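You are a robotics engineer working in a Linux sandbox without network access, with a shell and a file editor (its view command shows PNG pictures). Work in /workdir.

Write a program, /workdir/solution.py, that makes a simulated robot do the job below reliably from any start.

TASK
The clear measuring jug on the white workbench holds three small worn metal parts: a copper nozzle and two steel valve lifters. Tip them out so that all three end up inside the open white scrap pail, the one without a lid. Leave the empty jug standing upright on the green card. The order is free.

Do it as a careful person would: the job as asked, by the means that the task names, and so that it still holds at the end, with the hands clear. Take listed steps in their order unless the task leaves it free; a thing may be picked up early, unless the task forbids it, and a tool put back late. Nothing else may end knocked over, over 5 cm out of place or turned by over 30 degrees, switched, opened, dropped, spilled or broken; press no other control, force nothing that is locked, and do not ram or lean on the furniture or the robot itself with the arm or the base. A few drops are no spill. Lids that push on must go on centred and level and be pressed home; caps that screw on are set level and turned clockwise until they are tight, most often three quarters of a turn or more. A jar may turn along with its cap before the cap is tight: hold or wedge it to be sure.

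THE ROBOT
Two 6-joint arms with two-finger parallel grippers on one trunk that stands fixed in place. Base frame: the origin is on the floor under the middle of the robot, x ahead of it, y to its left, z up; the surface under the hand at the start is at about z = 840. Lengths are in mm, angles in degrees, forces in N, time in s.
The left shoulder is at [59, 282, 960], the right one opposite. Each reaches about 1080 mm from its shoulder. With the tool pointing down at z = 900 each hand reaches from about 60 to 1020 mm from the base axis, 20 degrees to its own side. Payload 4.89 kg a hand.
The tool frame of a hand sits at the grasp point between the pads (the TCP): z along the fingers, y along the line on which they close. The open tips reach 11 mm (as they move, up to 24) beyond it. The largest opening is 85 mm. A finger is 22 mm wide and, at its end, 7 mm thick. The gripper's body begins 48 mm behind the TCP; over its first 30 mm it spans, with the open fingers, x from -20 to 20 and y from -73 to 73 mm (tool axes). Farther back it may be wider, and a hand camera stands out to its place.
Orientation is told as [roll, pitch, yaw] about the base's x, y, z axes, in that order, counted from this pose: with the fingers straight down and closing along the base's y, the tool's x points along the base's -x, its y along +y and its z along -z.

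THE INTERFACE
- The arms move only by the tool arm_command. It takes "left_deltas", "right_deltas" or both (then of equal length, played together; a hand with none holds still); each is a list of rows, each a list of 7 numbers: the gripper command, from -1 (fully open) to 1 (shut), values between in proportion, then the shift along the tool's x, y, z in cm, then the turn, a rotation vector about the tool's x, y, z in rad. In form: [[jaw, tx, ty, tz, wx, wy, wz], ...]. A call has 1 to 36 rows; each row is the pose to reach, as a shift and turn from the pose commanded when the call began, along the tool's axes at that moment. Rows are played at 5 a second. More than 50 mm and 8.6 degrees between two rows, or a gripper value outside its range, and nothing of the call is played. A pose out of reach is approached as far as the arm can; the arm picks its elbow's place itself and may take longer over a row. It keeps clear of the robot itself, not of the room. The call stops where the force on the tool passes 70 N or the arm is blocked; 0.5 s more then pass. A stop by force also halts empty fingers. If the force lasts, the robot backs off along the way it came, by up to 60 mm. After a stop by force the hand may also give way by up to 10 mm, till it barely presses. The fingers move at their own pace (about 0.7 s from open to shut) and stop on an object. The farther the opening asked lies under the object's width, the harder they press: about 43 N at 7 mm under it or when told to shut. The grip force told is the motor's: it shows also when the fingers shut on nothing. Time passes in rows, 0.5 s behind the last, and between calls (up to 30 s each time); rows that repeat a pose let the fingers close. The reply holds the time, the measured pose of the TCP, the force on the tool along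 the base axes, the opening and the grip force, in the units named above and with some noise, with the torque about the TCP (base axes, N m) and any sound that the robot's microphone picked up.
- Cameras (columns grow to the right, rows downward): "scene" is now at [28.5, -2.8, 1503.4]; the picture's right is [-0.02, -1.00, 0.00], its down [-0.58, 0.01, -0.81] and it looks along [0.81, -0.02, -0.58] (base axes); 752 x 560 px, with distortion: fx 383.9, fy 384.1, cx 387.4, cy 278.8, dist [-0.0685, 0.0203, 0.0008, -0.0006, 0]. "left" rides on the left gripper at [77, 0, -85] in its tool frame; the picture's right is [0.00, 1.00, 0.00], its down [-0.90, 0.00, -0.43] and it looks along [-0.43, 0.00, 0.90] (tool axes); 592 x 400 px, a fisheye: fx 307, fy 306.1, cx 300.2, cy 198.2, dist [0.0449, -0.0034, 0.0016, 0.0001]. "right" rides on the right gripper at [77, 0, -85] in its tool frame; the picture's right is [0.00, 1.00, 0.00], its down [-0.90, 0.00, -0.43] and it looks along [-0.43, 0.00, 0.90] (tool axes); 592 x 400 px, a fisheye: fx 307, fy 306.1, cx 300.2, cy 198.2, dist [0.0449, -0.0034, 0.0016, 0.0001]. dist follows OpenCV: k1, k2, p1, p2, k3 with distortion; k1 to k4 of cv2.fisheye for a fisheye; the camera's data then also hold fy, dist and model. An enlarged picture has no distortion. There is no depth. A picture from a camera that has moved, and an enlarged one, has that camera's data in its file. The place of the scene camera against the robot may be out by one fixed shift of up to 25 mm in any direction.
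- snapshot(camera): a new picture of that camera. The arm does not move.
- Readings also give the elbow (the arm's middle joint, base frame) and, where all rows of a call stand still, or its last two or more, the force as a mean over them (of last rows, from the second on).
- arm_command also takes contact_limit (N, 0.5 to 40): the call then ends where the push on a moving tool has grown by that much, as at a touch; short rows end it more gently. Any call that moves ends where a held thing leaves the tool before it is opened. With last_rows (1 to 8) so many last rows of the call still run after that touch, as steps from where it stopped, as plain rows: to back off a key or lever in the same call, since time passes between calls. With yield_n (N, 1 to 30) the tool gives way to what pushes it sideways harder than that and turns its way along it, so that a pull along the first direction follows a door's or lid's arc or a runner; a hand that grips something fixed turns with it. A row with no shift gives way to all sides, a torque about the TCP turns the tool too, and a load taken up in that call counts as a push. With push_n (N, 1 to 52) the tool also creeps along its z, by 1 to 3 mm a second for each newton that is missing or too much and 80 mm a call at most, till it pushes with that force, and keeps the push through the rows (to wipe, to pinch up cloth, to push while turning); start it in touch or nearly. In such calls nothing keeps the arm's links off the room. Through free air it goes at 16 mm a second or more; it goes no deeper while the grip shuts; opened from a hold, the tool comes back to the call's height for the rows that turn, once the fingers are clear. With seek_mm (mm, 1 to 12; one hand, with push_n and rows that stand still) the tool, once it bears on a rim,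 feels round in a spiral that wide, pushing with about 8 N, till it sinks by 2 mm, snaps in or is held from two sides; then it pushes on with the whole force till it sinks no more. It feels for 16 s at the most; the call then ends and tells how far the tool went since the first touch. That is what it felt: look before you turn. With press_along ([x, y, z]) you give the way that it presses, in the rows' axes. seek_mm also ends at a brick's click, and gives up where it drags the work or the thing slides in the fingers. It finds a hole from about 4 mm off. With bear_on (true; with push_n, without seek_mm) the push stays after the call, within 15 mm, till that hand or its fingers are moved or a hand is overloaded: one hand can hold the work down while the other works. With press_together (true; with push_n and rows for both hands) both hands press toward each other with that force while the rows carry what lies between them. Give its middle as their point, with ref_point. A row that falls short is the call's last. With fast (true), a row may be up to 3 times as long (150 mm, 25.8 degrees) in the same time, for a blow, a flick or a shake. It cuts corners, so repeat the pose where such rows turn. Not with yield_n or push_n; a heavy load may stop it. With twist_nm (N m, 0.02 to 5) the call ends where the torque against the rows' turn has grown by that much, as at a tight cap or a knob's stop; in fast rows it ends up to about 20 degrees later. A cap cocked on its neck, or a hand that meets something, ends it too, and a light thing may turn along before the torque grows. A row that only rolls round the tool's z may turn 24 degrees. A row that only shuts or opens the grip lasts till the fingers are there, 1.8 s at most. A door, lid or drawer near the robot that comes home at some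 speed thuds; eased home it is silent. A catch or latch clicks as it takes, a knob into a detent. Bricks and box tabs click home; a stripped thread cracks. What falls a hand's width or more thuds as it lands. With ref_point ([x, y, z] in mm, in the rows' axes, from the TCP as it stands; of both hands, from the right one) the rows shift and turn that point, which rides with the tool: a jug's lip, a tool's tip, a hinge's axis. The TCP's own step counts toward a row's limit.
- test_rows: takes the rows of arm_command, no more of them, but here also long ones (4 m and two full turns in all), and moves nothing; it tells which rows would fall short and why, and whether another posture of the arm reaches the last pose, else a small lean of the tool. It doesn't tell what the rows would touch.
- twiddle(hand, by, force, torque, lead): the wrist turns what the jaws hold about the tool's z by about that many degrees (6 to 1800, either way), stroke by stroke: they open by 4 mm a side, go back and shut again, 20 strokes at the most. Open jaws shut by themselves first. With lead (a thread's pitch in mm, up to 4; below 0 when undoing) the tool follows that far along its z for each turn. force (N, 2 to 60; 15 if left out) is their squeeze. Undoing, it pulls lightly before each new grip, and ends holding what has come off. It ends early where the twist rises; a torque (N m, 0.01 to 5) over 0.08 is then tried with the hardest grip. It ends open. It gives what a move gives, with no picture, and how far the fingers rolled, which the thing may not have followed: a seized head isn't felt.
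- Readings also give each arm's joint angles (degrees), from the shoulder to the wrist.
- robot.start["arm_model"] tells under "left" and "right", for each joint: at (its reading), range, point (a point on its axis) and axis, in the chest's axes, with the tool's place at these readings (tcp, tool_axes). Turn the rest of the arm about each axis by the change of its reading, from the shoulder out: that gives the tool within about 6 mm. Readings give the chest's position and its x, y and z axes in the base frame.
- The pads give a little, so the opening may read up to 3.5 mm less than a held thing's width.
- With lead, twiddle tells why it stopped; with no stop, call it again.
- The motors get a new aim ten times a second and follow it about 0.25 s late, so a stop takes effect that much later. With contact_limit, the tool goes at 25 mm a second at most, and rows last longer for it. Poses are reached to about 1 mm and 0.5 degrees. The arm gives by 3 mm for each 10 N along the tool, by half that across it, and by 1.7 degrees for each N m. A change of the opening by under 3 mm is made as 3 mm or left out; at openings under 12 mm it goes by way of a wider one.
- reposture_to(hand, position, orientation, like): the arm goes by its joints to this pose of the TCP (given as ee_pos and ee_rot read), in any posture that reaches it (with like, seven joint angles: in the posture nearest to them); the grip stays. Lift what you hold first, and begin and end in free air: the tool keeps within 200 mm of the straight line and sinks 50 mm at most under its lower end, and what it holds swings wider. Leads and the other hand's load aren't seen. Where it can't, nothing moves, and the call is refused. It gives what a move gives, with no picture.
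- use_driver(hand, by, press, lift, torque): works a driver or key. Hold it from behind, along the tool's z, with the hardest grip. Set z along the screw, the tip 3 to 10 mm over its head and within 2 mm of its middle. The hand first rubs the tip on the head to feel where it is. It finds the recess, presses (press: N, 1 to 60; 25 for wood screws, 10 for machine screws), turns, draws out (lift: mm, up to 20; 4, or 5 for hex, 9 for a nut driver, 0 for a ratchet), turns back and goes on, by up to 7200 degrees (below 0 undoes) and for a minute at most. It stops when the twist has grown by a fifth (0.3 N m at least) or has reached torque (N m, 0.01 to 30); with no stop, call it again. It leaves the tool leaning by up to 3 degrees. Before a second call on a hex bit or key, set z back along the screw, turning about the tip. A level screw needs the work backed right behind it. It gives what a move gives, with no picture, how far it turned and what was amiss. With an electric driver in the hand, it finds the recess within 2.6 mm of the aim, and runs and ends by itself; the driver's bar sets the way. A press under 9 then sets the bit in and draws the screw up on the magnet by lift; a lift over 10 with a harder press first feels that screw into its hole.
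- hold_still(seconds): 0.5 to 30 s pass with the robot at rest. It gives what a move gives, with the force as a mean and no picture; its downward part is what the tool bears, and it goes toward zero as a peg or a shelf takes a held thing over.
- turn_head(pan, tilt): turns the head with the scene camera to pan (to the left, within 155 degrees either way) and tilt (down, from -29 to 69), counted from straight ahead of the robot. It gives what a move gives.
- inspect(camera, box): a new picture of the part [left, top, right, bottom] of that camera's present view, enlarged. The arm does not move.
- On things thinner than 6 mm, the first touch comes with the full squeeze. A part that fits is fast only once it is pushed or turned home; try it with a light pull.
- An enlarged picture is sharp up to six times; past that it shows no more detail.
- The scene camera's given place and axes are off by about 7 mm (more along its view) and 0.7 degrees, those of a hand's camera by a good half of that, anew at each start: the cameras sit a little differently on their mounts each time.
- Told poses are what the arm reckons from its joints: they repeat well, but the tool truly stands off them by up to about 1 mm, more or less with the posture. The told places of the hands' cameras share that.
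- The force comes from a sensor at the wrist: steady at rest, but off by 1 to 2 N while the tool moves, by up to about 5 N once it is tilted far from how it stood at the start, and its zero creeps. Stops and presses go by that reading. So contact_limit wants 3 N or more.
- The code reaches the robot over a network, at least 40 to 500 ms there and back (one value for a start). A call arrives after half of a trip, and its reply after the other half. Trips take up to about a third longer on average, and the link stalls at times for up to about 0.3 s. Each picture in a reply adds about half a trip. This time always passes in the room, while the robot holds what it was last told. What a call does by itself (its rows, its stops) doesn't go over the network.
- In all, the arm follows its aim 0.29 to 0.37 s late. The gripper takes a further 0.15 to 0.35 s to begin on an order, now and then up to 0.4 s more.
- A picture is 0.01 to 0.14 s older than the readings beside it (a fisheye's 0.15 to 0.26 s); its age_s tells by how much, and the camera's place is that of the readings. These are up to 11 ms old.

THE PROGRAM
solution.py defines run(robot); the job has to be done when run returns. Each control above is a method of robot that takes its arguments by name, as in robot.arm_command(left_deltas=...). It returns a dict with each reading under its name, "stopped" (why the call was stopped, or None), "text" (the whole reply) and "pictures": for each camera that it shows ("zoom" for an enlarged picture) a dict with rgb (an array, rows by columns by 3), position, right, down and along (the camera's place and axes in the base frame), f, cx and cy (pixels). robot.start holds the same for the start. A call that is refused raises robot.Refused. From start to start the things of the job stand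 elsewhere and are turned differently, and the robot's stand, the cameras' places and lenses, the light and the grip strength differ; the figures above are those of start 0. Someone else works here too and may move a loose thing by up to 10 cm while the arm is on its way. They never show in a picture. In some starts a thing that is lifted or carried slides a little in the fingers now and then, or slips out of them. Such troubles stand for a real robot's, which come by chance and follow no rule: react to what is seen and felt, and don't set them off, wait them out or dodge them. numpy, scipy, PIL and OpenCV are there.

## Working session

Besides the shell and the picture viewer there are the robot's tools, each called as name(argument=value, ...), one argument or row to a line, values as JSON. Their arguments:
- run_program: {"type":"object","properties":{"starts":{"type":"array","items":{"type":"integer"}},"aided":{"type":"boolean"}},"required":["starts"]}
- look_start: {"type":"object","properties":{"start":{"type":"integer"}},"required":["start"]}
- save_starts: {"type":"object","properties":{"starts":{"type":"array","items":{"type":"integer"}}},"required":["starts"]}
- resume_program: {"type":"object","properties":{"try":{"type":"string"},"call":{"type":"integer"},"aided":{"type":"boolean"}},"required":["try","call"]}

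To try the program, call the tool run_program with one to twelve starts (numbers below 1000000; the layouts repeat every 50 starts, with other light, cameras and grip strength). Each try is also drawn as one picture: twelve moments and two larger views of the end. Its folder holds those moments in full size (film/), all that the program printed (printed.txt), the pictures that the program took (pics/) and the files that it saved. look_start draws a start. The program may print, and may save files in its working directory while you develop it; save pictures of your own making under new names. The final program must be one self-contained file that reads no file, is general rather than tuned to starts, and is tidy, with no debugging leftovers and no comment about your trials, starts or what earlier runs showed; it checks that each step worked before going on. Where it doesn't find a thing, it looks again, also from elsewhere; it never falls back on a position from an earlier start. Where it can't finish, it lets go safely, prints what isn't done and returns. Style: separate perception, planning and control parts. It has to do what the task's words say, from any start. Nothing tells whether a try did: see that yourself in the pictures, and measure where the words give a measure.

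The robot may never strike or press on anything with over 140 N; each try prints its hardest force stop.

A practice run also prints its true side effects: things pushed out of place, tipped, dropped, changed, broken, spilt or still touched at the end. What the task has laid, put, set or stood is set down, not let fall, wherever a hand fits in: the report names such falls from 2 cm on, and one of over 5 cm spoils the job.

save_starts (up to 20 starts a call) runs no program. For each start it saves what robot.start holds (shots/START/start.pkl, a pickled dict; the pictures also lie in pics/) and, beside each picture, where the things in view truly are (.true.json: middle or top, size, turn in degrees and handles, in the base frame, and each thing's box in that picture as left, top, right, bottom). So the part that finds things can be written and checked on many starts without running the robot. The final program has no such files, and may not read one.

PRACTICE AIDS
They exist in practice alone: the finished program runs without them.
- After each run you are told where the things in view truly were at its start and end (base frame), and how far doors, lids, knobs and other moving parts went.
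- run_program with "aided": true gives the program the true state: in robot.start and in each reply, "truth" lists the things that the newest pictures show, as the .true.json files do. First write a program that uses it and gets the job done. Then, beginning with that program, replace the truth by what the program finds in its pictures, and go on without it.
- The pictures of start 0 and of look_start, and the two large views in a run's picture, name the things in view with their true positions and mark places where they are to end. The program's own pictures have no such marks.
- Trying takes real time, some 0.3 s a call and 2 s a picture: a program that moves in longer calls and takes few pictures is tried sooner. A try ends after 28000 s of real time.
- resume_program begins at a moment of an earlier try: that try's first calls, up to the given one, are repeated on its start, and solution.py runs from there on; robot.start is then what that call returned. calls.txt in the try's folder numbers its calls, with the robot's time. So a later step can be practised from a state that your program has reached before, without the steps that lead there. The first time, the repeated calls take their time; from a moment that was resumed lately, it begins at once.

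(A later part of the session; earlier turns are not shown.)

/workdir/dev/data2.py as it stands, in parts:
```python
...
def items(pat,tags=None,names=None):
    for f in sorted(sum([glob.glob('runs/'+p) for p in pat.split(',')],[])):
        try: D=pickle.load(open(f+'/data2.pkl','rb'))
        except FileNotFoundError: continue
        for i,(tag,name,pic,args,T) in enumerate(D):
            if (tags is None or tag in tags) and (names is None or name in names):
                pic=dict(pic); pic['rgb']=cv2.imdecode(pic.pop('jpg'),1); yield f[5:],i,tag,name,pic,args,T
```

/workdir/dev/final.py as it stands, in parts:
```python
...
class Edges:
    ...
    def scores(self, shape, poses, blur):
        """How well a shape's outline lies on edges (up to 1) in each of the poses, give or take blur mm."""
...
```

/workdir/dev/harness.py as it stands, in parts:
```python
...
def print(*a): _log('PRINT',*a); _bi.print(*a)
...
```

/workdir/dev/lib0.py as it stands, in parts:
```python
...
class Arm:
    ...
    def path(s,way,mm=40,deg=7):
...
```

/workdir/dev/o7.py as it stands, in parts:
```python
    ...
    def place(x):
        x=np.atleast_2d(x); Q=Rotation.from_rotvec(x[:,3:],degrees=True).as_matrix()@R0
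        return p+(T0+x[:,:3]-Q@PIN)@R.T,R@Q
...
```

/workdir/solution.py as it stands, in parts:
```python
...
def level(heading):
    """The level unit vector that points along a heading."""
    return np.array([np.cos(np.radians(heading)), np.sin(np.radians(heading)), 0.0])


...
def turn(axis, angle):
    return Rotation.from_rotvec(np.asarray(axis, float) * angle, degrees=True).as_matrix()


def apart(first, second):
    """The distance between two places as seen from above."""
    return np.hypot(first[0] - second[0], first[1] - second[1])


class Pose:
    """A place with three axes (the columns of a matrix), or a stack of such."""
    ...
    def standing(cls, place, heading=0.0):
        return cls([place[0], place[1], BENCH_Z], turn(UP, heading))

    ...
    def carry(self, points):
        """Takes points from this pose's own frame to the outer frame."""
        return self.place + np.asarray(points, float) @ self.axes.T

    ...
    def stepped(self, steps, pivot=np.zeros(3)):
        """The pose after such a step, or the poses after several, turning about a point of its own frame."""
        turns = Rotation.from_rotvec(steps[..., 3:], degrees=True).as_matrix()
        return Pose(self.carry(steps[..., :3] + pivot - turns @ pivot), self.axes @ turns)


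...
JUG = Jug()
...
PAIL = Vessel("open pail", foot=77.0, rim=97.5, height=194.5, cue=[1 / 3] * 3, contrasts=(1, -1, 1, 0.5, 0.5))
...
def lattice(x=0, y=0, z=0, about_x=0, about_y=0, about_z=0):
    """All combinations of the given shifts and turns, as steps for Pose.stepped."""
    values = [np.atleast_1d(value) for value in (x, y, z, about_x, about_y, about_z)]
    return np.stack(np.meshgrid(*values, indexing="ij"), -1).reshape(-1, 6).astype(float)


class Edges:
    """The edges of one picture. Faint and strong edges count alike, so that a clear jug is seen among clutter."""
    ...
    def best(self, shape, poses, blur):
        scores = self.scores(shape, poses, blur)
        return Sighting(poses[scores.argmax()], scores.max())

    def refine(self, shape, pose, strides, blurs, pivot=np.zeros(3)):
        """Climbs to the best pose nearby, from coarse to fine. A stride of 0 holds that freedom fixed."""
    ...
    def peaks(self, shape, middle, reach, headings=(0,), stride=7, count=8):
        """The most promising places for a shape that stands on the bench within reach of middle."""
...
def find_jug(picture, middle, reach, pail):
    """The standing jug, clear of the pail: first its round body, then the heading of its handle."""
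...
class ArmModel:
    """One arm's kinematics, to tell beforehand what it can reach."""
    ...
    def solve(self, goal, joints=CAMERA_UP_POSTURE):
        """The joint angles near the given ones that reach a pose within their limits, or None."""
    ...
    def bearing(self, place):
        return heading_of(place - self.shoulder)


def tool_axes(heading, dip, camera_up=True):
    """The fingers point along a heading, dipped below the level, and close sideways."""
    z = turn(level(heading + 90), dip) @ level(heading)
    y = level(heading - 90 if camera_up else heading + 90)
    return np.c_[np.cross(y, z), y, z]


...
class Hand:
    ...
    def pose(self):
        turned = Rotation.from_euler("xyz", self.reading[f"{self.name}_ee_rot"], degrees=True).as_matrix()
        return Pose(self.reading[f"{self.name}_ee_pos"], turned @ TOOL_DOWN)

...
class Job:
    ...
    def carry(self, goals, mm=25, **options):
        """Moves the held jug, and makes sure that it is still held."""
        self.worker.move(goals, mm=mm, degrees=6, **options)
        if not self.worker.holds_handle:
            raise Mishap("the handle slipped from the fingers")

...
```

View /workdir/v/endchecks_033.png

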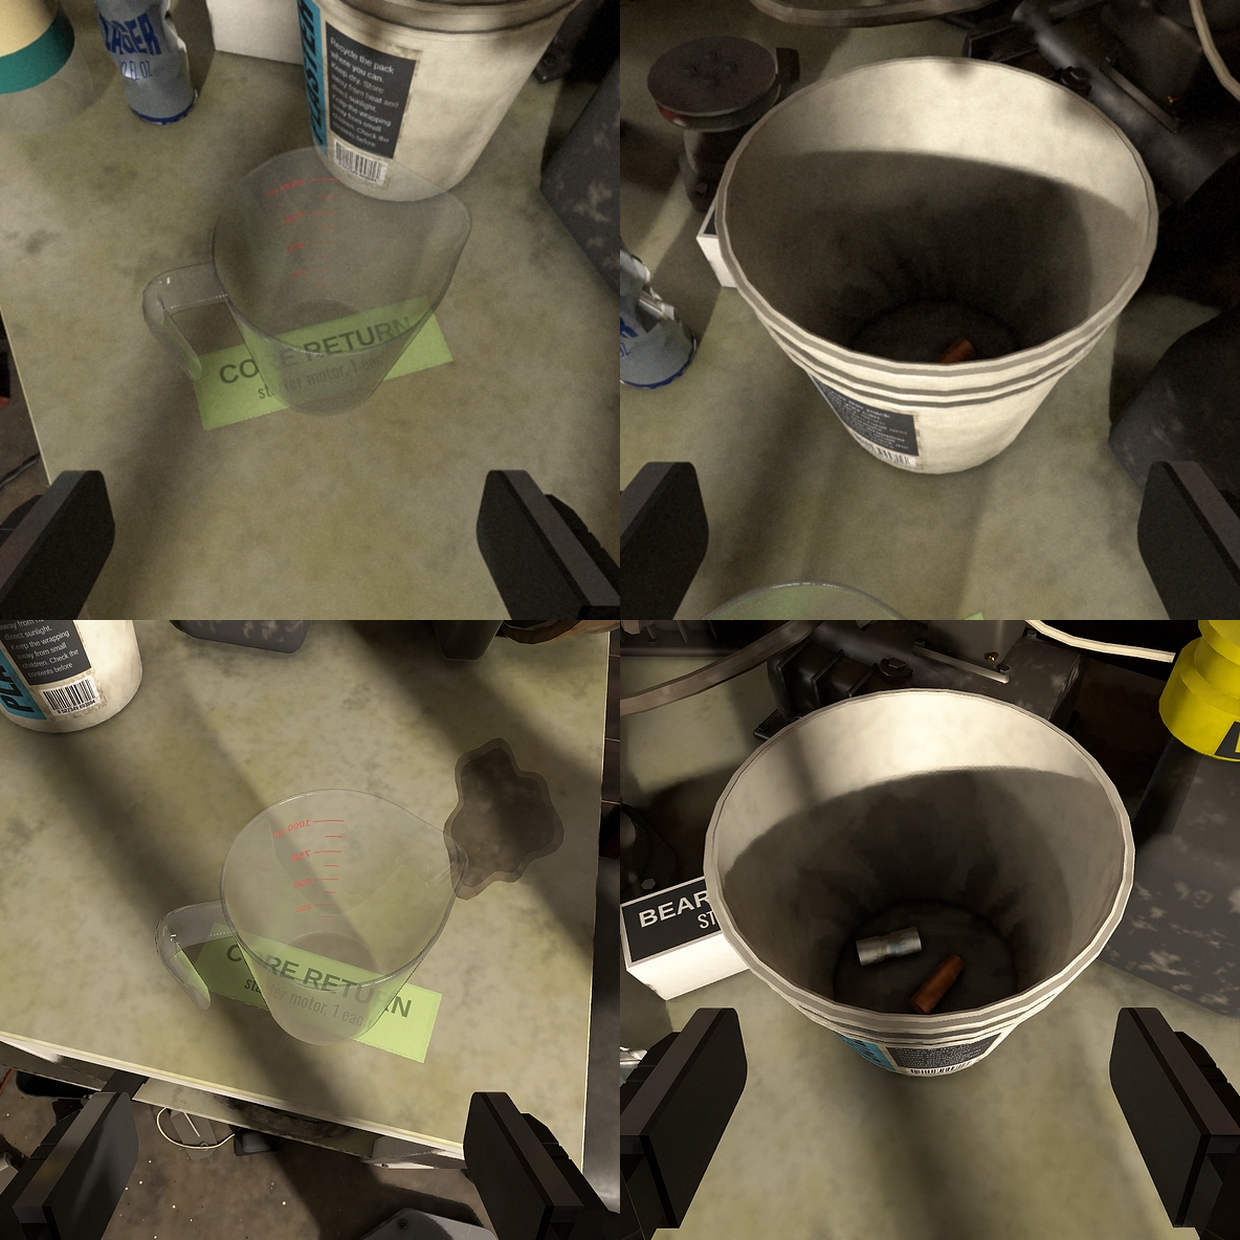

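```bash
cd /workdir && python3 - <<'E'
import json, numpy as np, sys
sys.path.insert(0,'.')
import solution as S
from PIL import Image, ImageDraw
d='runs/033_start110018/pics/'
def load(n):
    p=json.load(open(d+n+'.json')); p['rgb']=np.array(Image.open(d+n+'.png').convert('RGB'))
    for k in ('position','right','down','along'): p[k]=np.array(p[k],float)
    return p
pail=S.Pose.standing([940,64])
names=['021_zoom','026_zoom','031_zoom','039_zoom','044_zoom']
out=Image.new('RGB',(3*520,2*520))
for k,n in enumerate(names):
    p=load(n)
    s=S.find_jug(p,np.array([711,208,840.]),120,pail)
    print(n,p['position'],None if s is None else (s.pose.place.round(1),round(s.pose.heading,1),round(s.score,2), s.pose.carry(S.JUG.PINCH).round(1)))
    im=Image.fromarray(p['rgb']); sc=520/max(im.size); im=im.resize((int(im.width*sc),int(im.height*sc)))
    ImageDraw.Draw(im).text((5,5),n,fill='yellow')
    out.paste(im,((k%3)*520,(k//3)*520))
out.save('v/retry_110018.png')
E
diff runs/031_start43/solution.py solution.py | head -60; ls dev
```

```text
021_zoom [  21.1   32.9 1498.2] (array([720.8, 208. , 834. ]), np.float64(134.5), np.float64(0.56), array([654.2, 275.8, 917. ]))
026_zoom [ 575.7  232.1 1191.1] (array([717. , 203. , 839.2]), np.float64(134.5), np.float64(0.58), array([650.4, 270.8, 922.2]))
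031_zoom [ 527.3  201.8 1029.3] (array([720. , 201.7, 837. ]), np.float64(134.0), np.float64(0.58), array([654. , 270.1, 920. ]))
039_zoom [ 584.2  229.1 1191.8] (array([716.6, 202.6, 839.2]), np.float64(134.0), np.float64(0.56), array([650.7, 271. , 922.2]))
044_zoom [ 526.1  203.5 1029. ] (array([719.7, 201.4, 837. ]), np.float64(133.5), np.float64(0.58), array([654.3, 270.3, 920. ]))
966,975d965
< 
< def run(robot):
<     w=Hand(robot,'right')
<     seen=find_pail(w.camera.picture(np.array([990,10,937.]),220),np.array([990,10,937.]),100); pail=seen.pose
<     h=w.model.bearing(pail.place); ax=tool_axes(h,50,False)
<     start=Pose([520,-250,1280],ax); w.travel([start])
<     w.travel([start.stepped(np.array([0,0,0,0,0,80.])),start.stepped(np.array([0,0,0,0,0,155.]))])
<     ax=w.pose.axes; eye=Pose.standing(pail.place).carry([0,0,PAIL.height+230])-60*level(h)
<     print(w.travel([Pose(eye-ax@CAMERA_MOUNT,ax)]), w.pose.place, w.reading['right_joint angles'])
<     w.camera.picture(pail.carry([0,0,60]),150)
base.py
cards.py
data.py
data2.py
devhead.py
e1.py
e2.py
e3.py
e4.py
e5.py
final.py
h1.py
h10.py
h11.py
h12.py
h13.py
h14.py
h15.py
h2.py
h3.py
h4.py
h5.py
h6.py
h7.py
h8.py
h9.py
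harness.py
k1.py
k2.py
kin.py
lib0.py
o1.py
o2.py
o3.py
o4.py
o5.py
o6.py
o7.py
o8.py
p1.py
p2.py
p3.py
rel.py
show.py
show2.py
sol.py
sol_v1.py
sol_v2.py
sum2.py
sumlog.py
t1.py
t2.py
x1.py
x10.py
x11.py
x2.py
x3.py
x4.py
x5.py
x6.py
x7.py
x8.py
x9.py
```

View /workdir/v/retry_110018.png

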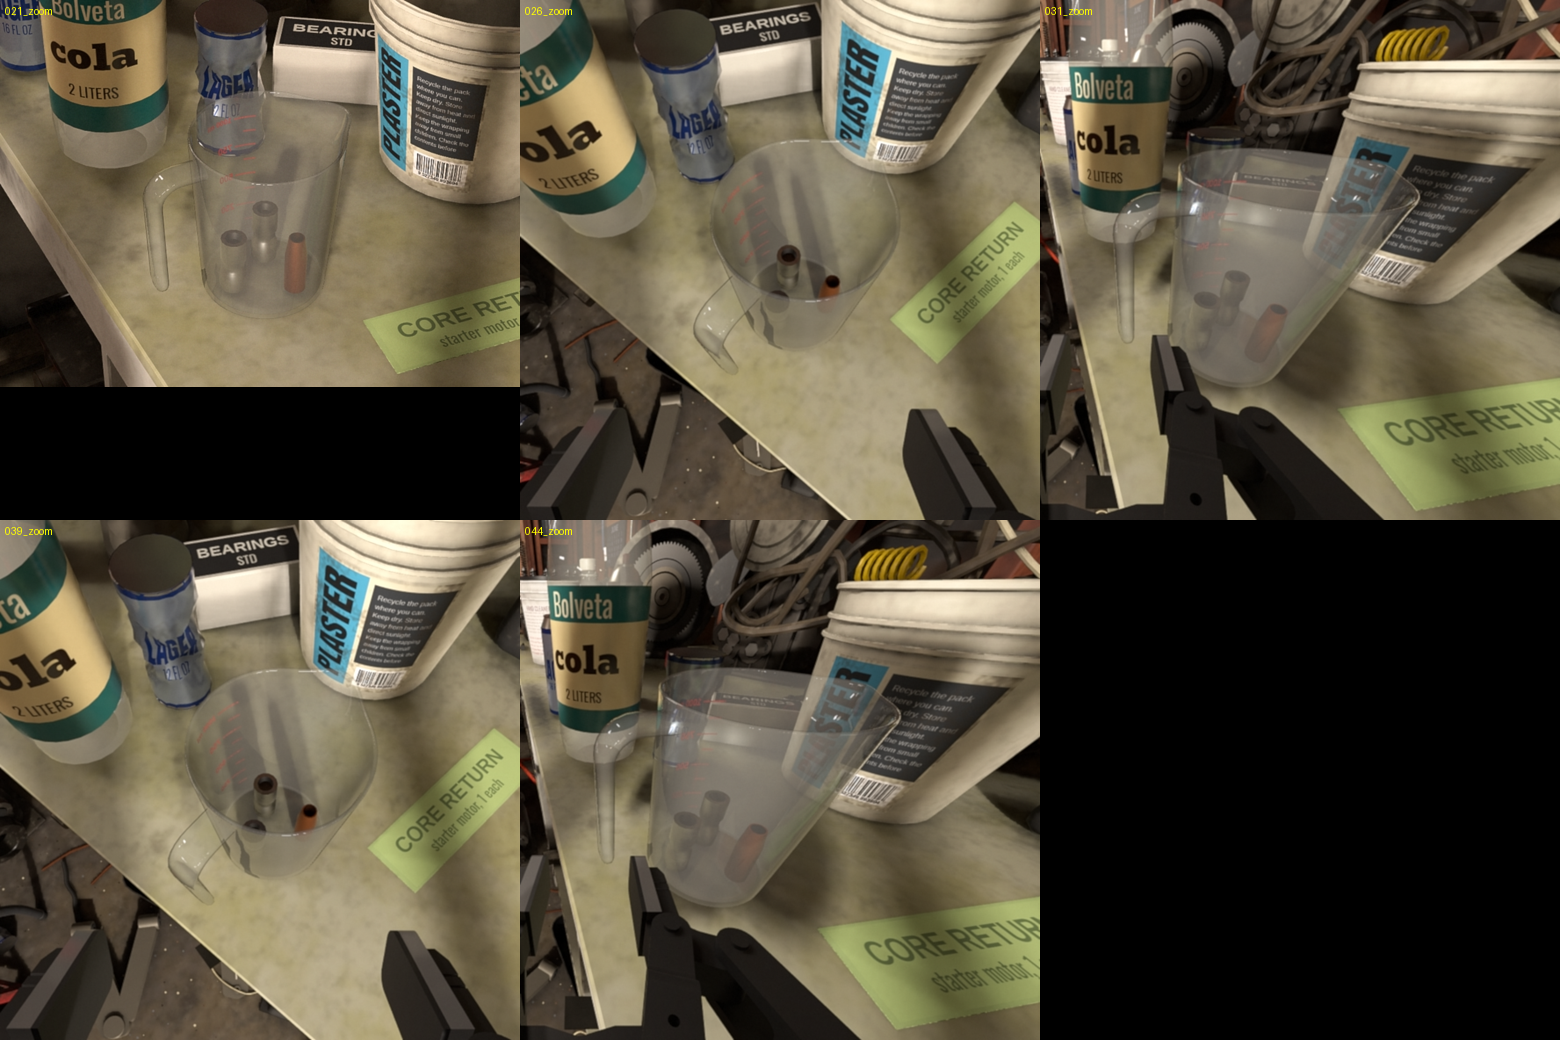

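```bash
cd /workdir && cat > dev/y1.py <<'E'
import json, numpy as np, sys
sys.path.insert(0,'.')
import solution as S
from PIL import Image, ImageDraw
d='runs/033_start110018/pics/'
def load(n,adv=0):
    p=json.load(open(d+n+'.json')); p['rgb']=np.array(Image.open(d+n+'.png').convert('RGB'))
    for k in ('position','right','down','along'): p[k]=np.array(p[k],float)
    p['position']=p['position']+adv*p['along']
    return p
pail=S.Pose.standing([940,64])
p=load('026_zoom')
s=S.find_jug(p,np.array([720.8,208,840.]),70,pail)
print(s.pose.place,s.pose.heading,s.score)
adv=0.85*(840-s.pose.place[2])/p['along'][2]
jug=S.Pose.standing(s.pose.place,s.pose.heading)
p=load('031_zoom',adv)
for dx in (-3,-2,-1,0,1,2,3):
  for dy in (-3,0,3):
    s=S.find_jug(p,jug.place+[dx,dy,0],35,pail)
    print(dx,dy,None if s is None else (s.pose.place.round(1),round(s.pose.heading,1),round(s.score,2), round(S.apart(s.pose.carry(S.JUG.PINCH),jug.carry(S.JUG.PINCH)),1)))
e=S.Edges(p,S.JUG.cue)
for pose in e.peaks(S.JUG.body,jug.place,35,count=12):
    r=e.refine(S.JUG.body,pose,(1,1,1.5,0,0,0),(3,2,1))
    q=e.best(S.JUG,r.pose.stepped(S.lattice(about_z=np.arange(0,360,2))),1.5)
    f=e.refine(S.JUG,q.pose,(1,1,1.5,0,0,1),(1.5,1,0))
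    print(pose.place.round(),r.pose.place.round(),round(r.score,2),round(q.pose.heading),f.pose.place.round(),round(f.pose.heading),round(f.score,2))
E
python3 dev/y1.py; sed -n 20,42p runs/033_start110018/calls.txt
```

```text
[716.8 203.  840. ] 134.50000000000003 0.5811939797528947
-3 -3 (array([719.8, 201.7, 837. ]), np.float64(134.0), np.float64(0.58), np.float64(3.7))
-3 0 (array([719.8, 201.7, 837. ]), np.float64(134.0), np.float64(0.58), np.float64(3.7))
-3 3 (array([719.8, 201.7, 837. ]), np.float64(134.0), np.float64(0.58), np.float64(3.7))
-2 -3 (array([719.8, 201.7, 837. ]), np.float64(134.0), np.float64(0.58), np.float64(3.7))
-2 0 (array([719.8, 201.7, 837. ]), np.float64(134.0), np.float64(0.58), np.float64(3.7))
-2 3 (array([719.8, 201.7, 837. ]), np.float64(134.0), np.float64(0.58), np.float64(3.7))
-1 -3 (array([719.8, 201.7, 837. ]), np.float64(134.0), np.float64(0.58), np.float64(3.7))
-1 0 (array([719.8, 201.7, 837. ]), np.float64(134.0), np.float64(0.58), np.float64(3.7))
-1 3 (array([719.8, 201.7, 837. ]), np.float64(134.0), np.float64(0.58), np.float64(3.7))
0 -3 (array([719.8, 201.7, 837. ]), np.float64(134.0), np.float64(0.58), np.float64(3.7))
0 0 (array([719.8, 201.7, 837. ]), np.float64(134.0), np.float64(0.58), np.float64(3.7))
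0 3 (array([719.8, 201.7, 837. ]), np.float64(134.0), np.float64(0.58), np.float64(3.7))
1 -3 (array([719.8, 201.7, 837. ]), np.float64(134.0), np.float64(0.58), np.float64(3.7))
1 0 (array([719.8, 201.7, 837. ]), np.float64(134.0), np.float64(0.58), np.float64(3.7))
1 3 (array([719.8, 201.7, 837. ]), np.float64(134.0), np.float64(0.58), np.float64(3.7))
2 -3 (array([719.8, 201.7, 837. ]), np.float64(134.0), np.float64(0.58), np.float64(3.7))
2 0 (array([719.8, 201.7, 837. ]), np.float64(134.0), np.float64(0.58), np.float64(3.7))
2 3 (array([719.8, 201.7, 837. ]), np.float64(134.0), np.float64(0.58), np.float64(3.7))
3 -3 (array([719.8, 201.7, 837. ]), np.float64(134.0), np.float64(0.58), np.float64(3.7))
3 0 (array([719.8, 201.7, 837. ]), np.float64(134.0), np.float64(0.58), np.float64(3.7))
3 3 (array([719.8, 201.7, 837. ]), np.float64(134.0), np.float64(0.58), np.float64(3.7))
[717. 203. 840.] [720. 201. 837.] 0.5 134 [720. 202. 837.] 134 0.58
[696. 238. 840.] [703. 242. 848.] 0.21 -162 [701. 240. 848.] -164 0.23
20 15.7 s inspect
21 20.5 s reposture_to
22 22.3 s arm_command
23 22.4 s snapshot
24 22.6 s inspect
25 25.1 s arm_command
26 30.4 s arm_command
27 30.4 s snapshot
28 30.6 s inspect
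29 31.8 s arm_command
30 33.3 s arm_command
31 34.3 s arm_command
32 37.3 s arm_command
33 39.4 s arm_command
34 39.5 s snapshot
35 39.6 s inspect
36 42.2 s arm_command
37 47.4 s arm_command
38 47.5 s snapshot
39 47.6 s inspect
40 51.6 s arm_command
41 53.6 s arm_command
42 55.2 s arm_command
```

```bash
cd /workdir && cat dev/harness.py | head -80; ls shots | head -80 | tr '\n' ' '; ls runs | tr '\n' ' '
```

```text
# ---------------- dev harness ----------------
import pickle as _pk, time as _tm, traceback as _tb, builtins as _bi
_LOG=open('log.txt','w'); _DATA=[]; _T={}; _ST={'tag':'','last':None}
np.set_printoptions(precision=1,suppress=True,linewidth=220)
def _log(*a): _LOG.write(' '.join(str(x) for x in a)+'\n'); _LOG.flush()
def print(*a): _log('PRINT',*a); _bi.print(*a)
_NAMES={'jug':'measuring jug','pail':'white scrap pail','card':'green parts card'}
class _Proxy:
    def __init__(s,r): s._r=r; s.start=r.start; s.Refused=r.Refused; s._note(r.start)
    def _note(s,rep):
        for t in rep.get('truth',[]):
            o=_T.get(t['name'])
            if o and t['name'] in(_NAMES['pail'],_NAMES['card']) and np.hypot(*(np.array(o['centre'])-t['centre'])[:2])>2: _log('  ## MOVED',t['name'],o['centre'],t['centre'],o['yaw'],t['yaw'])
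            _T[t['name']]=t
    def __getattr__(s,name):
        f=getattr(s._r,name)
        def call(**kw):
            rep=f(**kw); s._note(rep)
            if 'time' in rep:
                _ST['last']=rep; ev=[l for l in rep['text'].split('\n') if 'hear' in l or 'reach' in l]
                if rep['stopped'] or ev: _log('  ..',name,'t',rep['time'],(rep['stopped'] or '')[:110],[e[:150] for e in ev])
            return rep
        return call
def _slim(pic): return {**{k:v for k,v in pic.items() if k!='rgb'},'jpg':cv2.imencode('.png',pic['rgb'])[1]}
def _wrapfind(name,kind):
    f=globals()[name]
    def g(pic,*a):
        t=_tm.time(); r=f(pic,*a); tr=_T.get(_NAMES[kind]); e=''
        _DATA.append((_ST['tag'],name,_slim(pic),[(x.place,x.axes) if isinstance(x,Pose) else x for x in a],dict(_T)))
        if r and tr:
            p=r.pose
            if name=='find_held_jug':
                e='slide %s errH %s errC %s tilt %.1f/%s'%(a[0].step_to(p.stepped(np.zeros(6)))[[3,4,5]].round(1).tolist()+(a[0].inverse().carry(p.carry(JUG.PINCH))-JUG.PINCH).round(1).tolist(),p.carry([95.5,0,80])-tr['handles'][0],p.carry([14.5,0,72.5])-tr['centre'],np.degrees(np.arccos(min(1,p.axes[2,2]))),tr['tilt'])
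            elif kind=='jug': e='errH(own) %s yaw %.1f z %.1f'%(((p.carry([95.5,0,80])-tr['handles'][0])@p.axes)[:2],(p.heading-tr['yaw']+180)%360-180,p.place[2]-840)
            else: e='err %s z %.1f'%((p.place-tr['centre'])[:2],p.place[2]-840)
        _log('  ',name,'%.2f'%r.score if r else 'NONE',r.pose.place[:2] if r else '',e,'(%.1fs)'%(_tm.time()-t))
        return r
    globals()[name]=g
for _n,_k in(('find_pail','pail'),('find_card','card'),('find_jug','jug'),('find_held_jug','jug')): _wrapfind(_n,_k)
def _wrapstep(cls,name,show=False):
    f=getattr(cls,name)
    def g(s,*a,**k):
        if not show: _ST['tag']=name; _log(name,'t',(_ST['last'] or {}).get('time'))
        try: r=f(s,*a,**k)
        except Trouble as e: _log('  !!',name,repr(e)); raise
        if show: _log('   ',name,np.round(r,2),'gap',s.reading[s.name+'_finger_gap'],s.reading[s.name+'_grip_force'],s.reading[s.name+'_ee_pos'],'F',s.reading[s.name+'_contact_force'],'T',s.reading[s.name+'_torque'],'t',s.reading['time'])
        return r
    setattr(cls,name,g)
for _n in('prepare','take_jug','pour','stand_on_card','set_down','check_jug','check_pail','recover','withdraw','put_pail_back'):
    if hasattr(Job,_n): _wrapstep(Job,_n)
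_wrapstep(Hand,'load',True)
_hs=has_spot
def has_spot(image,where):
    narrow, broad = (cv2.getStructuringElement(cv2.MORPH_ELLIPSE, (size, size)) for size in (7, 31))
    im = cv2.morphologyEx(cv2.GaussianBlur(image, (0, 0), 1), cv2.MORPH_OPEN, narrow)
    _log('   spot %.2f area %d'%(cv2.morphologyEx(im, cv2.MORPH_TOPHAT, broad)[where].max(initial=0),where.sum()))
    _log('   parts',[(np.array(t['centre'])-_T[_NAMES['pail']]['centre']).round().tolist() for t in _T.values() if t['name'][:3] in('tor','val')]); return _hs(image,where)
_run=run
def _extra(robot): pass
def _setup(robot): pass
def run(robot):
    P=_Proxy(robot)
    try: _setup(P); _run(P); _extra(P)
    except Exception: _log(_tb.format_exc()); raise
    finally:
        _log('END',[(t['name'][:9],t['centre'],t['yaw'],t['tilt']) for t in _T.values() if t['name'] in _NAMES.values()])
        _pk.dump(_DATA,open('data2.pkl','wb'))
0 1 10 11 12 13 14 15 16 17 18 19 2 20 21 22 23 24 25 26 27 28 29 3 30 31 32 33 34 4 5 6 7 8 9 003_start0 004_start0 005_start1 005_start2 005_start3 005_start5 005_start6 005_start7 006_start1 006_start3 006_start6 007_start1 007_start3 007_start6 008_start6 009_start10 009_start11 009_start12 009_start5 009_start8 009_start9 010_start13 010_start14 010_start15 010_start16 010_start17 010_start18 010_start19 010_start20 010_start21 010_start4 011_start18 012_start5 013_start22 013_start23 013_start24 013_start25 013_start26 013_start27 013_start28 013_start29 013_start30 013_start31 014_start27 015_start27 016_start50 016_start51 016_start52 016_start53 016_start54 016_start55 016_start56 016_start57 016_start58 016_start59 016_start60 016_start61 017_start59 018_start27 019_start27 020_start27 021_start62 021_start63 021_start64 021_start65 021_start66 021_start67 021_start68 021_start69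 021_start70 021_start71 021_start72 021_start73 022_start105 022_start74 022_start75 022_start76 022_start77 022_start78 022_start79 022_start80 022_start81 022_start82 022_start83 022_start84 023_start100 023_start101 023_start102 023_start103 023_start104 023_start106 023_start107 023_start108 024_start104 024_start151 024_start152 024_start153 024_start156 024_start157 024_start158 024_start163 025_start10008 025_start1200 025_start21109 025_start2301 025_start32210 025_start3402 025_start43311 025_start4503 025_start5604 025_start6705 025_start7806 025_start8907 026_start3402 027_start212 027_start213 027_start214 027_start215 027_start216 027_start217 027_start218 027_start219 027_start220 027_start221 027_start222 027_start223 028_start251 028_start252 028_start253 028_start254 028_start256 028_start257 029_start35 029_start36 029_start37 029_start38 029_start39 029_start40 030_start41 030_start42 030_start43 030_start44 030_start45 030_start46 030_start47 030_start48 030_start49 031_start43 032_start47 033_start100031 033_start110018 033_start120044 033_start130036 033_start140029 033_start150040 033_start60012 033_start70043 033_start80047 033_start90025 
```

```bash
cd /workdir && cat >> dev/y1.py <<'E'
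print('-----')
rng=np.random.default_rng(0)
for k in range(25):
    p=load('031_zoom',rng.uniform(-1.5,1.5))
    s=S.find_jug(p,jug.place+[*rng.uniform(-2,2,2),0],35,pail)
    print(None if s is None else (s.pose.place.round(1).tolist(),round(float(s.pose.heading),1),round(float(s.score),2)),end=' | ')
p=load('031_zoom',0); e=S.Edges(p,S.JUG.cue)
pose=e.refine(S.JUG.body,S.Pose.standing(jug.place),(1,1,1.5,0,0,0),(3,2,1)).pose
hs=np.arange(0,360,2); sc=e.scores(S.JUG,pose.stepped(S.lattice(about_z=hs)),1.5)
print(); print(pose.place,[(int(h),round(float(v),3)) for h,v in zip(hs,sc) if 80<=h<=150])
E
python3 dev/y1.py | sed -n '/-----/,$p'; cat runs/033_start110018/pics/031_zoom.json; echo; cat runs/033_start110018/pics/039_zoom.json; echo; cat runs/033_start110018/pics/026_zoom.json
```

```text
-----
([719.9, 201.9, 837.0], 134.0, 0.57) | ([719.3, 201.1, 837.8], 134.0, 0.58) | ([719.7, 201.9, 837.0], 134.0, 0.57) | ([720.6, 202.0, 836.2], 134.0, 0.58) | ([720.9, 202.3, 836.2], 134.0, 0.58) | ([719.4, 201.3, 837.8], 134.0, 0.58) | ([720.1, 201.5, 837.0], 133.5, 0.57) | ([719.4, 201.2, 837.8], 134.0, 0.58) | ([719.7, 201.6, 837.0], 134.0, 0.58) | ([720.8, 202.0, 836.2], 134.0, 0.58) | ([720.0, 201.9, 837.0], 134.5, 0.57) | ([720.6, 201.9, 836.2], 133.5, 0.57) | ([720.4, 201.7, 837.0], 134.0, 0.58) | ([720.4, 201.6, 837.0], 134.0, 0.57) | ([720.2, 201.6, 837.0], 134.0, 0.57) | ([721.0, 202.2, 836.2], 134.0, 0.58) | ([719.3, 201.2, 837.8], 134.0, 0.58) | ([719.0, 201.1, 837.8], 134.0, 0.57) | ([720.4, 201.5, 837.0], 133.5, 0.57) | ([720.8, 201.9, 836.2], 133.5, 0.58) | ([719.9, 201.4, 837.0], 133.5, 0.58) | ([720.0, 201.7, 837.0], 134.0, 0.58) | ([719.2, 201.2, 837.8], 134.0, 0.58) | ([719.0, 201.1, 837.8], 134.0, 0.58) | ([720.3, 201.4, 837.0], 133.5, 0.58) | 
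[719.8 201.  837. ] [(80, 0.3), (82, 0.297), (84, 0.299), (86, 0.301), (88, 0.305), (90, 0.304), (92, 0.306), (94, 0.307), (96, 0.318), (98, 0.342), (100, 0.372), (102, 0.398), (104, 0.418), (106, 0.434), (108, 0.44), (110, 0.433), (112, 0.424), (114, 0.42), (116, 0.415), (118, 0.413), (120, 0.424), (122, 0.437), (124, 0.444), (126, 0.452), (128, 0.467), (130, 0.489), (132, 0.515), (134, 0.516), (136, 0.471), (138, 0.418), (140, 0.384), (142, 0.359), (144, 0.342), (146, 0.337), (148, 0.343), (150, 0.333)]
{"position": [527.3, 201.8, 1029.3], "right": [0.4928, -0.8702, -0.0017], "down": [-0.5661, -0.3192, -0.76], "along": [0.6608, 0.3755, -0.6499], "f": 309.3, "cx": 90.5, "cy": 336.4, "age_s": 0.199}
{"position": [584.2, 229.1, 1191.8], "right": [-0.0976, -0.9952, 0.0035], "down": [-0.9493, 0.0921, -0.3006], "along": [0.2988, -0.0327, -0.9538], "f": 441.0, "cx": 296.3, "cy": 378.3, "age_s": 0.204}
{"position": [575.7, 232.1, 1191.1], "right": [-0.1008, -0.9949, 0.0025], "down": [-0.9473, 0.0953, -0.3061], "along": [0.3043, -0.0333, -0.952], "f": 439.3, "cx": 297.4, "cy": 376.3, "age_s": 0.201}
```

```bash
cd /workdir && nproc && cat > dev/y2.py <<'E'
import json, numpy as np, sys, collections
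sys.path.insert(0,'.')
import solution as S
from PIL import Image
from multiprocessing import Pool
d='runs/033_start110018/pics/'
def load(n,adv=0):
    p=json.load(open(d+n+'.json')); p['rgb']=np.array(Image.open(d+n+'.png').convert('RGB'))
    for k in ('position','right','down','along'): p[k]=np.array(p[k],float)
    p['position']=p['position']+adv*p['along']
    return p
pail=S.Pose.standing([940,64])
def one(k):
    rng=np.random.default_rng(k)
    p=load('031_zoom',rng.uniform(-3,3))
    p['rgb']=np.clip(p['rgb']+rng.normal(0,k%3,p['rgb'].shape),0,255).astype(np.uint8)
    s=S.find_jug(p,np.array([716.8,203,840])+[*rng.uniform(-4,4,2),0],35,pail)
    return None if s is None else (s.pose.place.round(1).tolist(),round(float(s.pose.heading),1),round(float(s.score),2))
if __name__=='__main__':
    r=Pool().map(one,range(300))
    print(sum(x is None for x in r),[ (k,x) for k,x in enumerate(r) if x and abs(x[1]-134)>3])
    a=np.array([x[0]+[x[1],x[2]] for x in r if x]); print(a.min(0),a.max(0))
E
OMP_NUM_THREADS=1 timeout 550 python3 dev/y2.py
```

```text
2
3 [(48, ([726.3, 202.3, 835.5], 123.5, 0.45)), (270, ([726.4, 202.2, 835.5], 123.5, 0.45))]
[7.158e+02 2.002e+02 8.348e+02 1.235e+02 4.500e-01] [7.264e+02 2.030e+02 8.392e+02 1.345e+02 5.800e-01]
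```

```bash
cd /workdir && cat > dev/y3.py <<'E'
import pickle, numpy as np, sys
sys.path.insert(0,'.')
import solution as S
np.set_printoptions(precision=0,suppress=True,linewidth=200)
st=pickle.load(open('shots/0/start.pkl','rb'))
M={n:S.ArmModel(st,n) for n in ('left','right')}
for n,m in M.items(): print(n,m.limits.tolist(),m.zero)
for pail in ([1011,-7],[975,99],[1060,-60]):
  pail=S.Pose.standing(pail)
  for n,m in M.items():
    h=m.bearing(pail.place)
    for post,seed,rolls in (('up',S.CAMERA_UP_POSTURE,(0,)),('dn+',[h,20,0,70,40,90,150],(25,)),('dn-',[h,20,0,70,40,90,-150],(-25,))):
      row=[]
      for dip in (15,25,35,45,55,65):
        best=None
        for roll in (0,25,-25) if post!='up' else (0,):
          axes=S.tool_axes(h,dip)@S.turn(S.UP,roll)
          for short in range(0,300,10):
            eye=pail.carry([0,0,S.PAIL.height+200])-short*S.level(h)
            j=m.solve(S.Pose(eye-axes@S.CAMERA_MOUNT,axes),seed)
            if j is not None and (j[5]>0)==(post!='up'):
                if best is None or short<best[0]: best=(short,roll,j)
                break
        row.append(f"{dip}:{best[0] if best else None}/{best[1] if best else ''}")
        if dip==45: jj=best and best[2]
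      print(pail.place[:2],n,post,row,jj)
E
python3 dev/y3.py
```

```text
left [[-170.0, 170.0], [-95.0, 112.0], [0.0, 0.0], [2.0, 164.0], [-66.0, 273.0], [-170.0, 170.0], [-175.0, 175.0]] [  0. -16.   0.  75.  59.  90.   0.]
right [[-170.0, 170.0], [-95.0, 112.0], [0.0, 0.0], [2.0, 164.0], [-66.0, 273.0], [-170.0, 170.0], [-175.0, 175.0]] [35.  1.  0. 77. 78. 90. 35.]
[1011.   -7.] left up ['15:160/0', '25:180/0', '35:210/0', '45:260/0', '55:None/', '65:None/'] [ 17.  45.   0.  30. -60. -90.  -0.]
[1011.   -7.] left dn+ ['15:40/25', '25:30/25', '35:30/25', '45:40/25', '55:60/25', '65:80/25'] [ 15.  61.   0.  21. 127.  88. 153.]
[1011.   -7.] left dn- ['15:50/-25', '25:40/-25', '35:40/-25', '45:50/-25', '55:70/-25', '65:90/-25'] [  19.   61.    0.   21.  126.   92. -153.]
[1011.   -7.] right up ['15:150/0', '25:180/0', '35:200/0', '45:250/0', '55:None/', '65:None/'] [ 16.  46.   0.  28. -61. -90.  -0.]
[1011.   -7.] right dn+ ['15:40/-25', '25:30/-25', '35:30/-25', '45:30/-25', '55:50/-25', '65:80/-25'] [ 14.  62.   0.  18. 125.  88. 153.]
[1011.   -7.] right dn- ['15:50/25', '25:40/25', '35:40/25', '45:40/25', '55:60/25', '65:90/25'] [  18.   62.    0.   17.  125.   91. -154.]
[975.  99.] left up ['15:80/0', '25:110/0', '35:140/0', '45:180/0', '55:290/0', '65:None/'] [ 11.  47.   0.  27. -61. -90.   0.]
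[975.  99.] left dn+ ['15:0/25', '25:0/25', '35:0/25', '45:0/25', '55:0/25', '65:10/25'] [  9.  51.   0.  39. 135.  88. 153.]
[975.  99.] left dn- ['15:0/-25', '25:0/-25', '35:0/-25', '45:0/-25', '55:0/-25', '65:20/-25'] [  14.   54.    0.   34.  133.   92. -153.]
[975.  99.] right up ['15:170/0', '25:190/0', '35:220/0', '45:270/0', '55:None/', '65:None/'] [ 22.  45.   0.  30. -60. -90.   0.]
[975.  99.] right dn+ ['15:50/-25', '25:40/-25', '35:40/-25', '45:50/-25', '55:70/-25', '65:90/-25'] [ 20.  60.   0.  21. 127.  88. 153.]
[975.  99.] right dn- ['15:60/25', '25:50/25', '35:50/25', '45:60/25', '55:80/25', '65:100/25'] [  25.   61.    0.   21.  127.   92. -153.]
[1060.  -60.] left up ['15:220/0', '25:250/0', '35:280/0', '45:None/', '55:None/', '65:None/'] None
[1060.  -60.] left dn+ ['15:110/25', '25:100/25', '35:100/25', '45:110/25', '55:120/25', '65:150/25'] [ 16.  60.   0.  23. 128.  88. 153.]
[1060.  -60.] left dn- ['15:120/-25', '25:110/-25', '35:110/-25', '45:120/-25', '55:130/-25', '65:160/-25'] [  21.   60.    0.   23.  127.   91. -154.]
[1060.  -60.] right up ['15:180/0', '25:200/0', '35:230/0', '45:280/0', '55:None/', '65:None/'] [ 12.  45.   0.  30. -60. -90.  -0.]
[1060.  -60.] right dn+ ['15:60/-25', '25:50/-25', '35:50/-25', '45:60/-25', '55:80/-25', '65:100/-25'] [ 10.  61.   0.  21. 126.  88. 153.]
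[1060.  -60.] right dn- ['15:70/25', '25:60/25', '35:60/25', '45:70/25', '55:90/25', '65:110/25'] [  15.   61.    0.   21.  126.   91. -154.]
```

```bash
cd /workdir && cat runs/031_start43/printed.txt runs/032_start47/printed.txt; ls runs/031_start43/pics | tail -4; ls runs/032_start47/pics | tail -4; cat runs/031_start43/calls.txt | tail -9
```

```text
None [ 952.7  -63.9 1155.2] [13.4, 50.7, 0.0, 32.4, 123.4, 88.6, 152.8]
None [ 922.5  -53.9 1154.8] [14.5, 45.6, 0.0, 41.5, 126.7, 89.0, 153.6]
114_right.json
114_right.png
115_zoom.json
115_zoom.png
111_right.json
111_right.png
112_zoom.json
112_zoom.png
84 137.2 s arm_command
85 138.6 s arm_command
86 138.9 s snapshot
87 139.4 s inspect
88 141.8 s arm_command
89 147.3 s arm_command
90 151.7 s arm_command
91 152.0 s snapshot
92 152.5 s inspect
```

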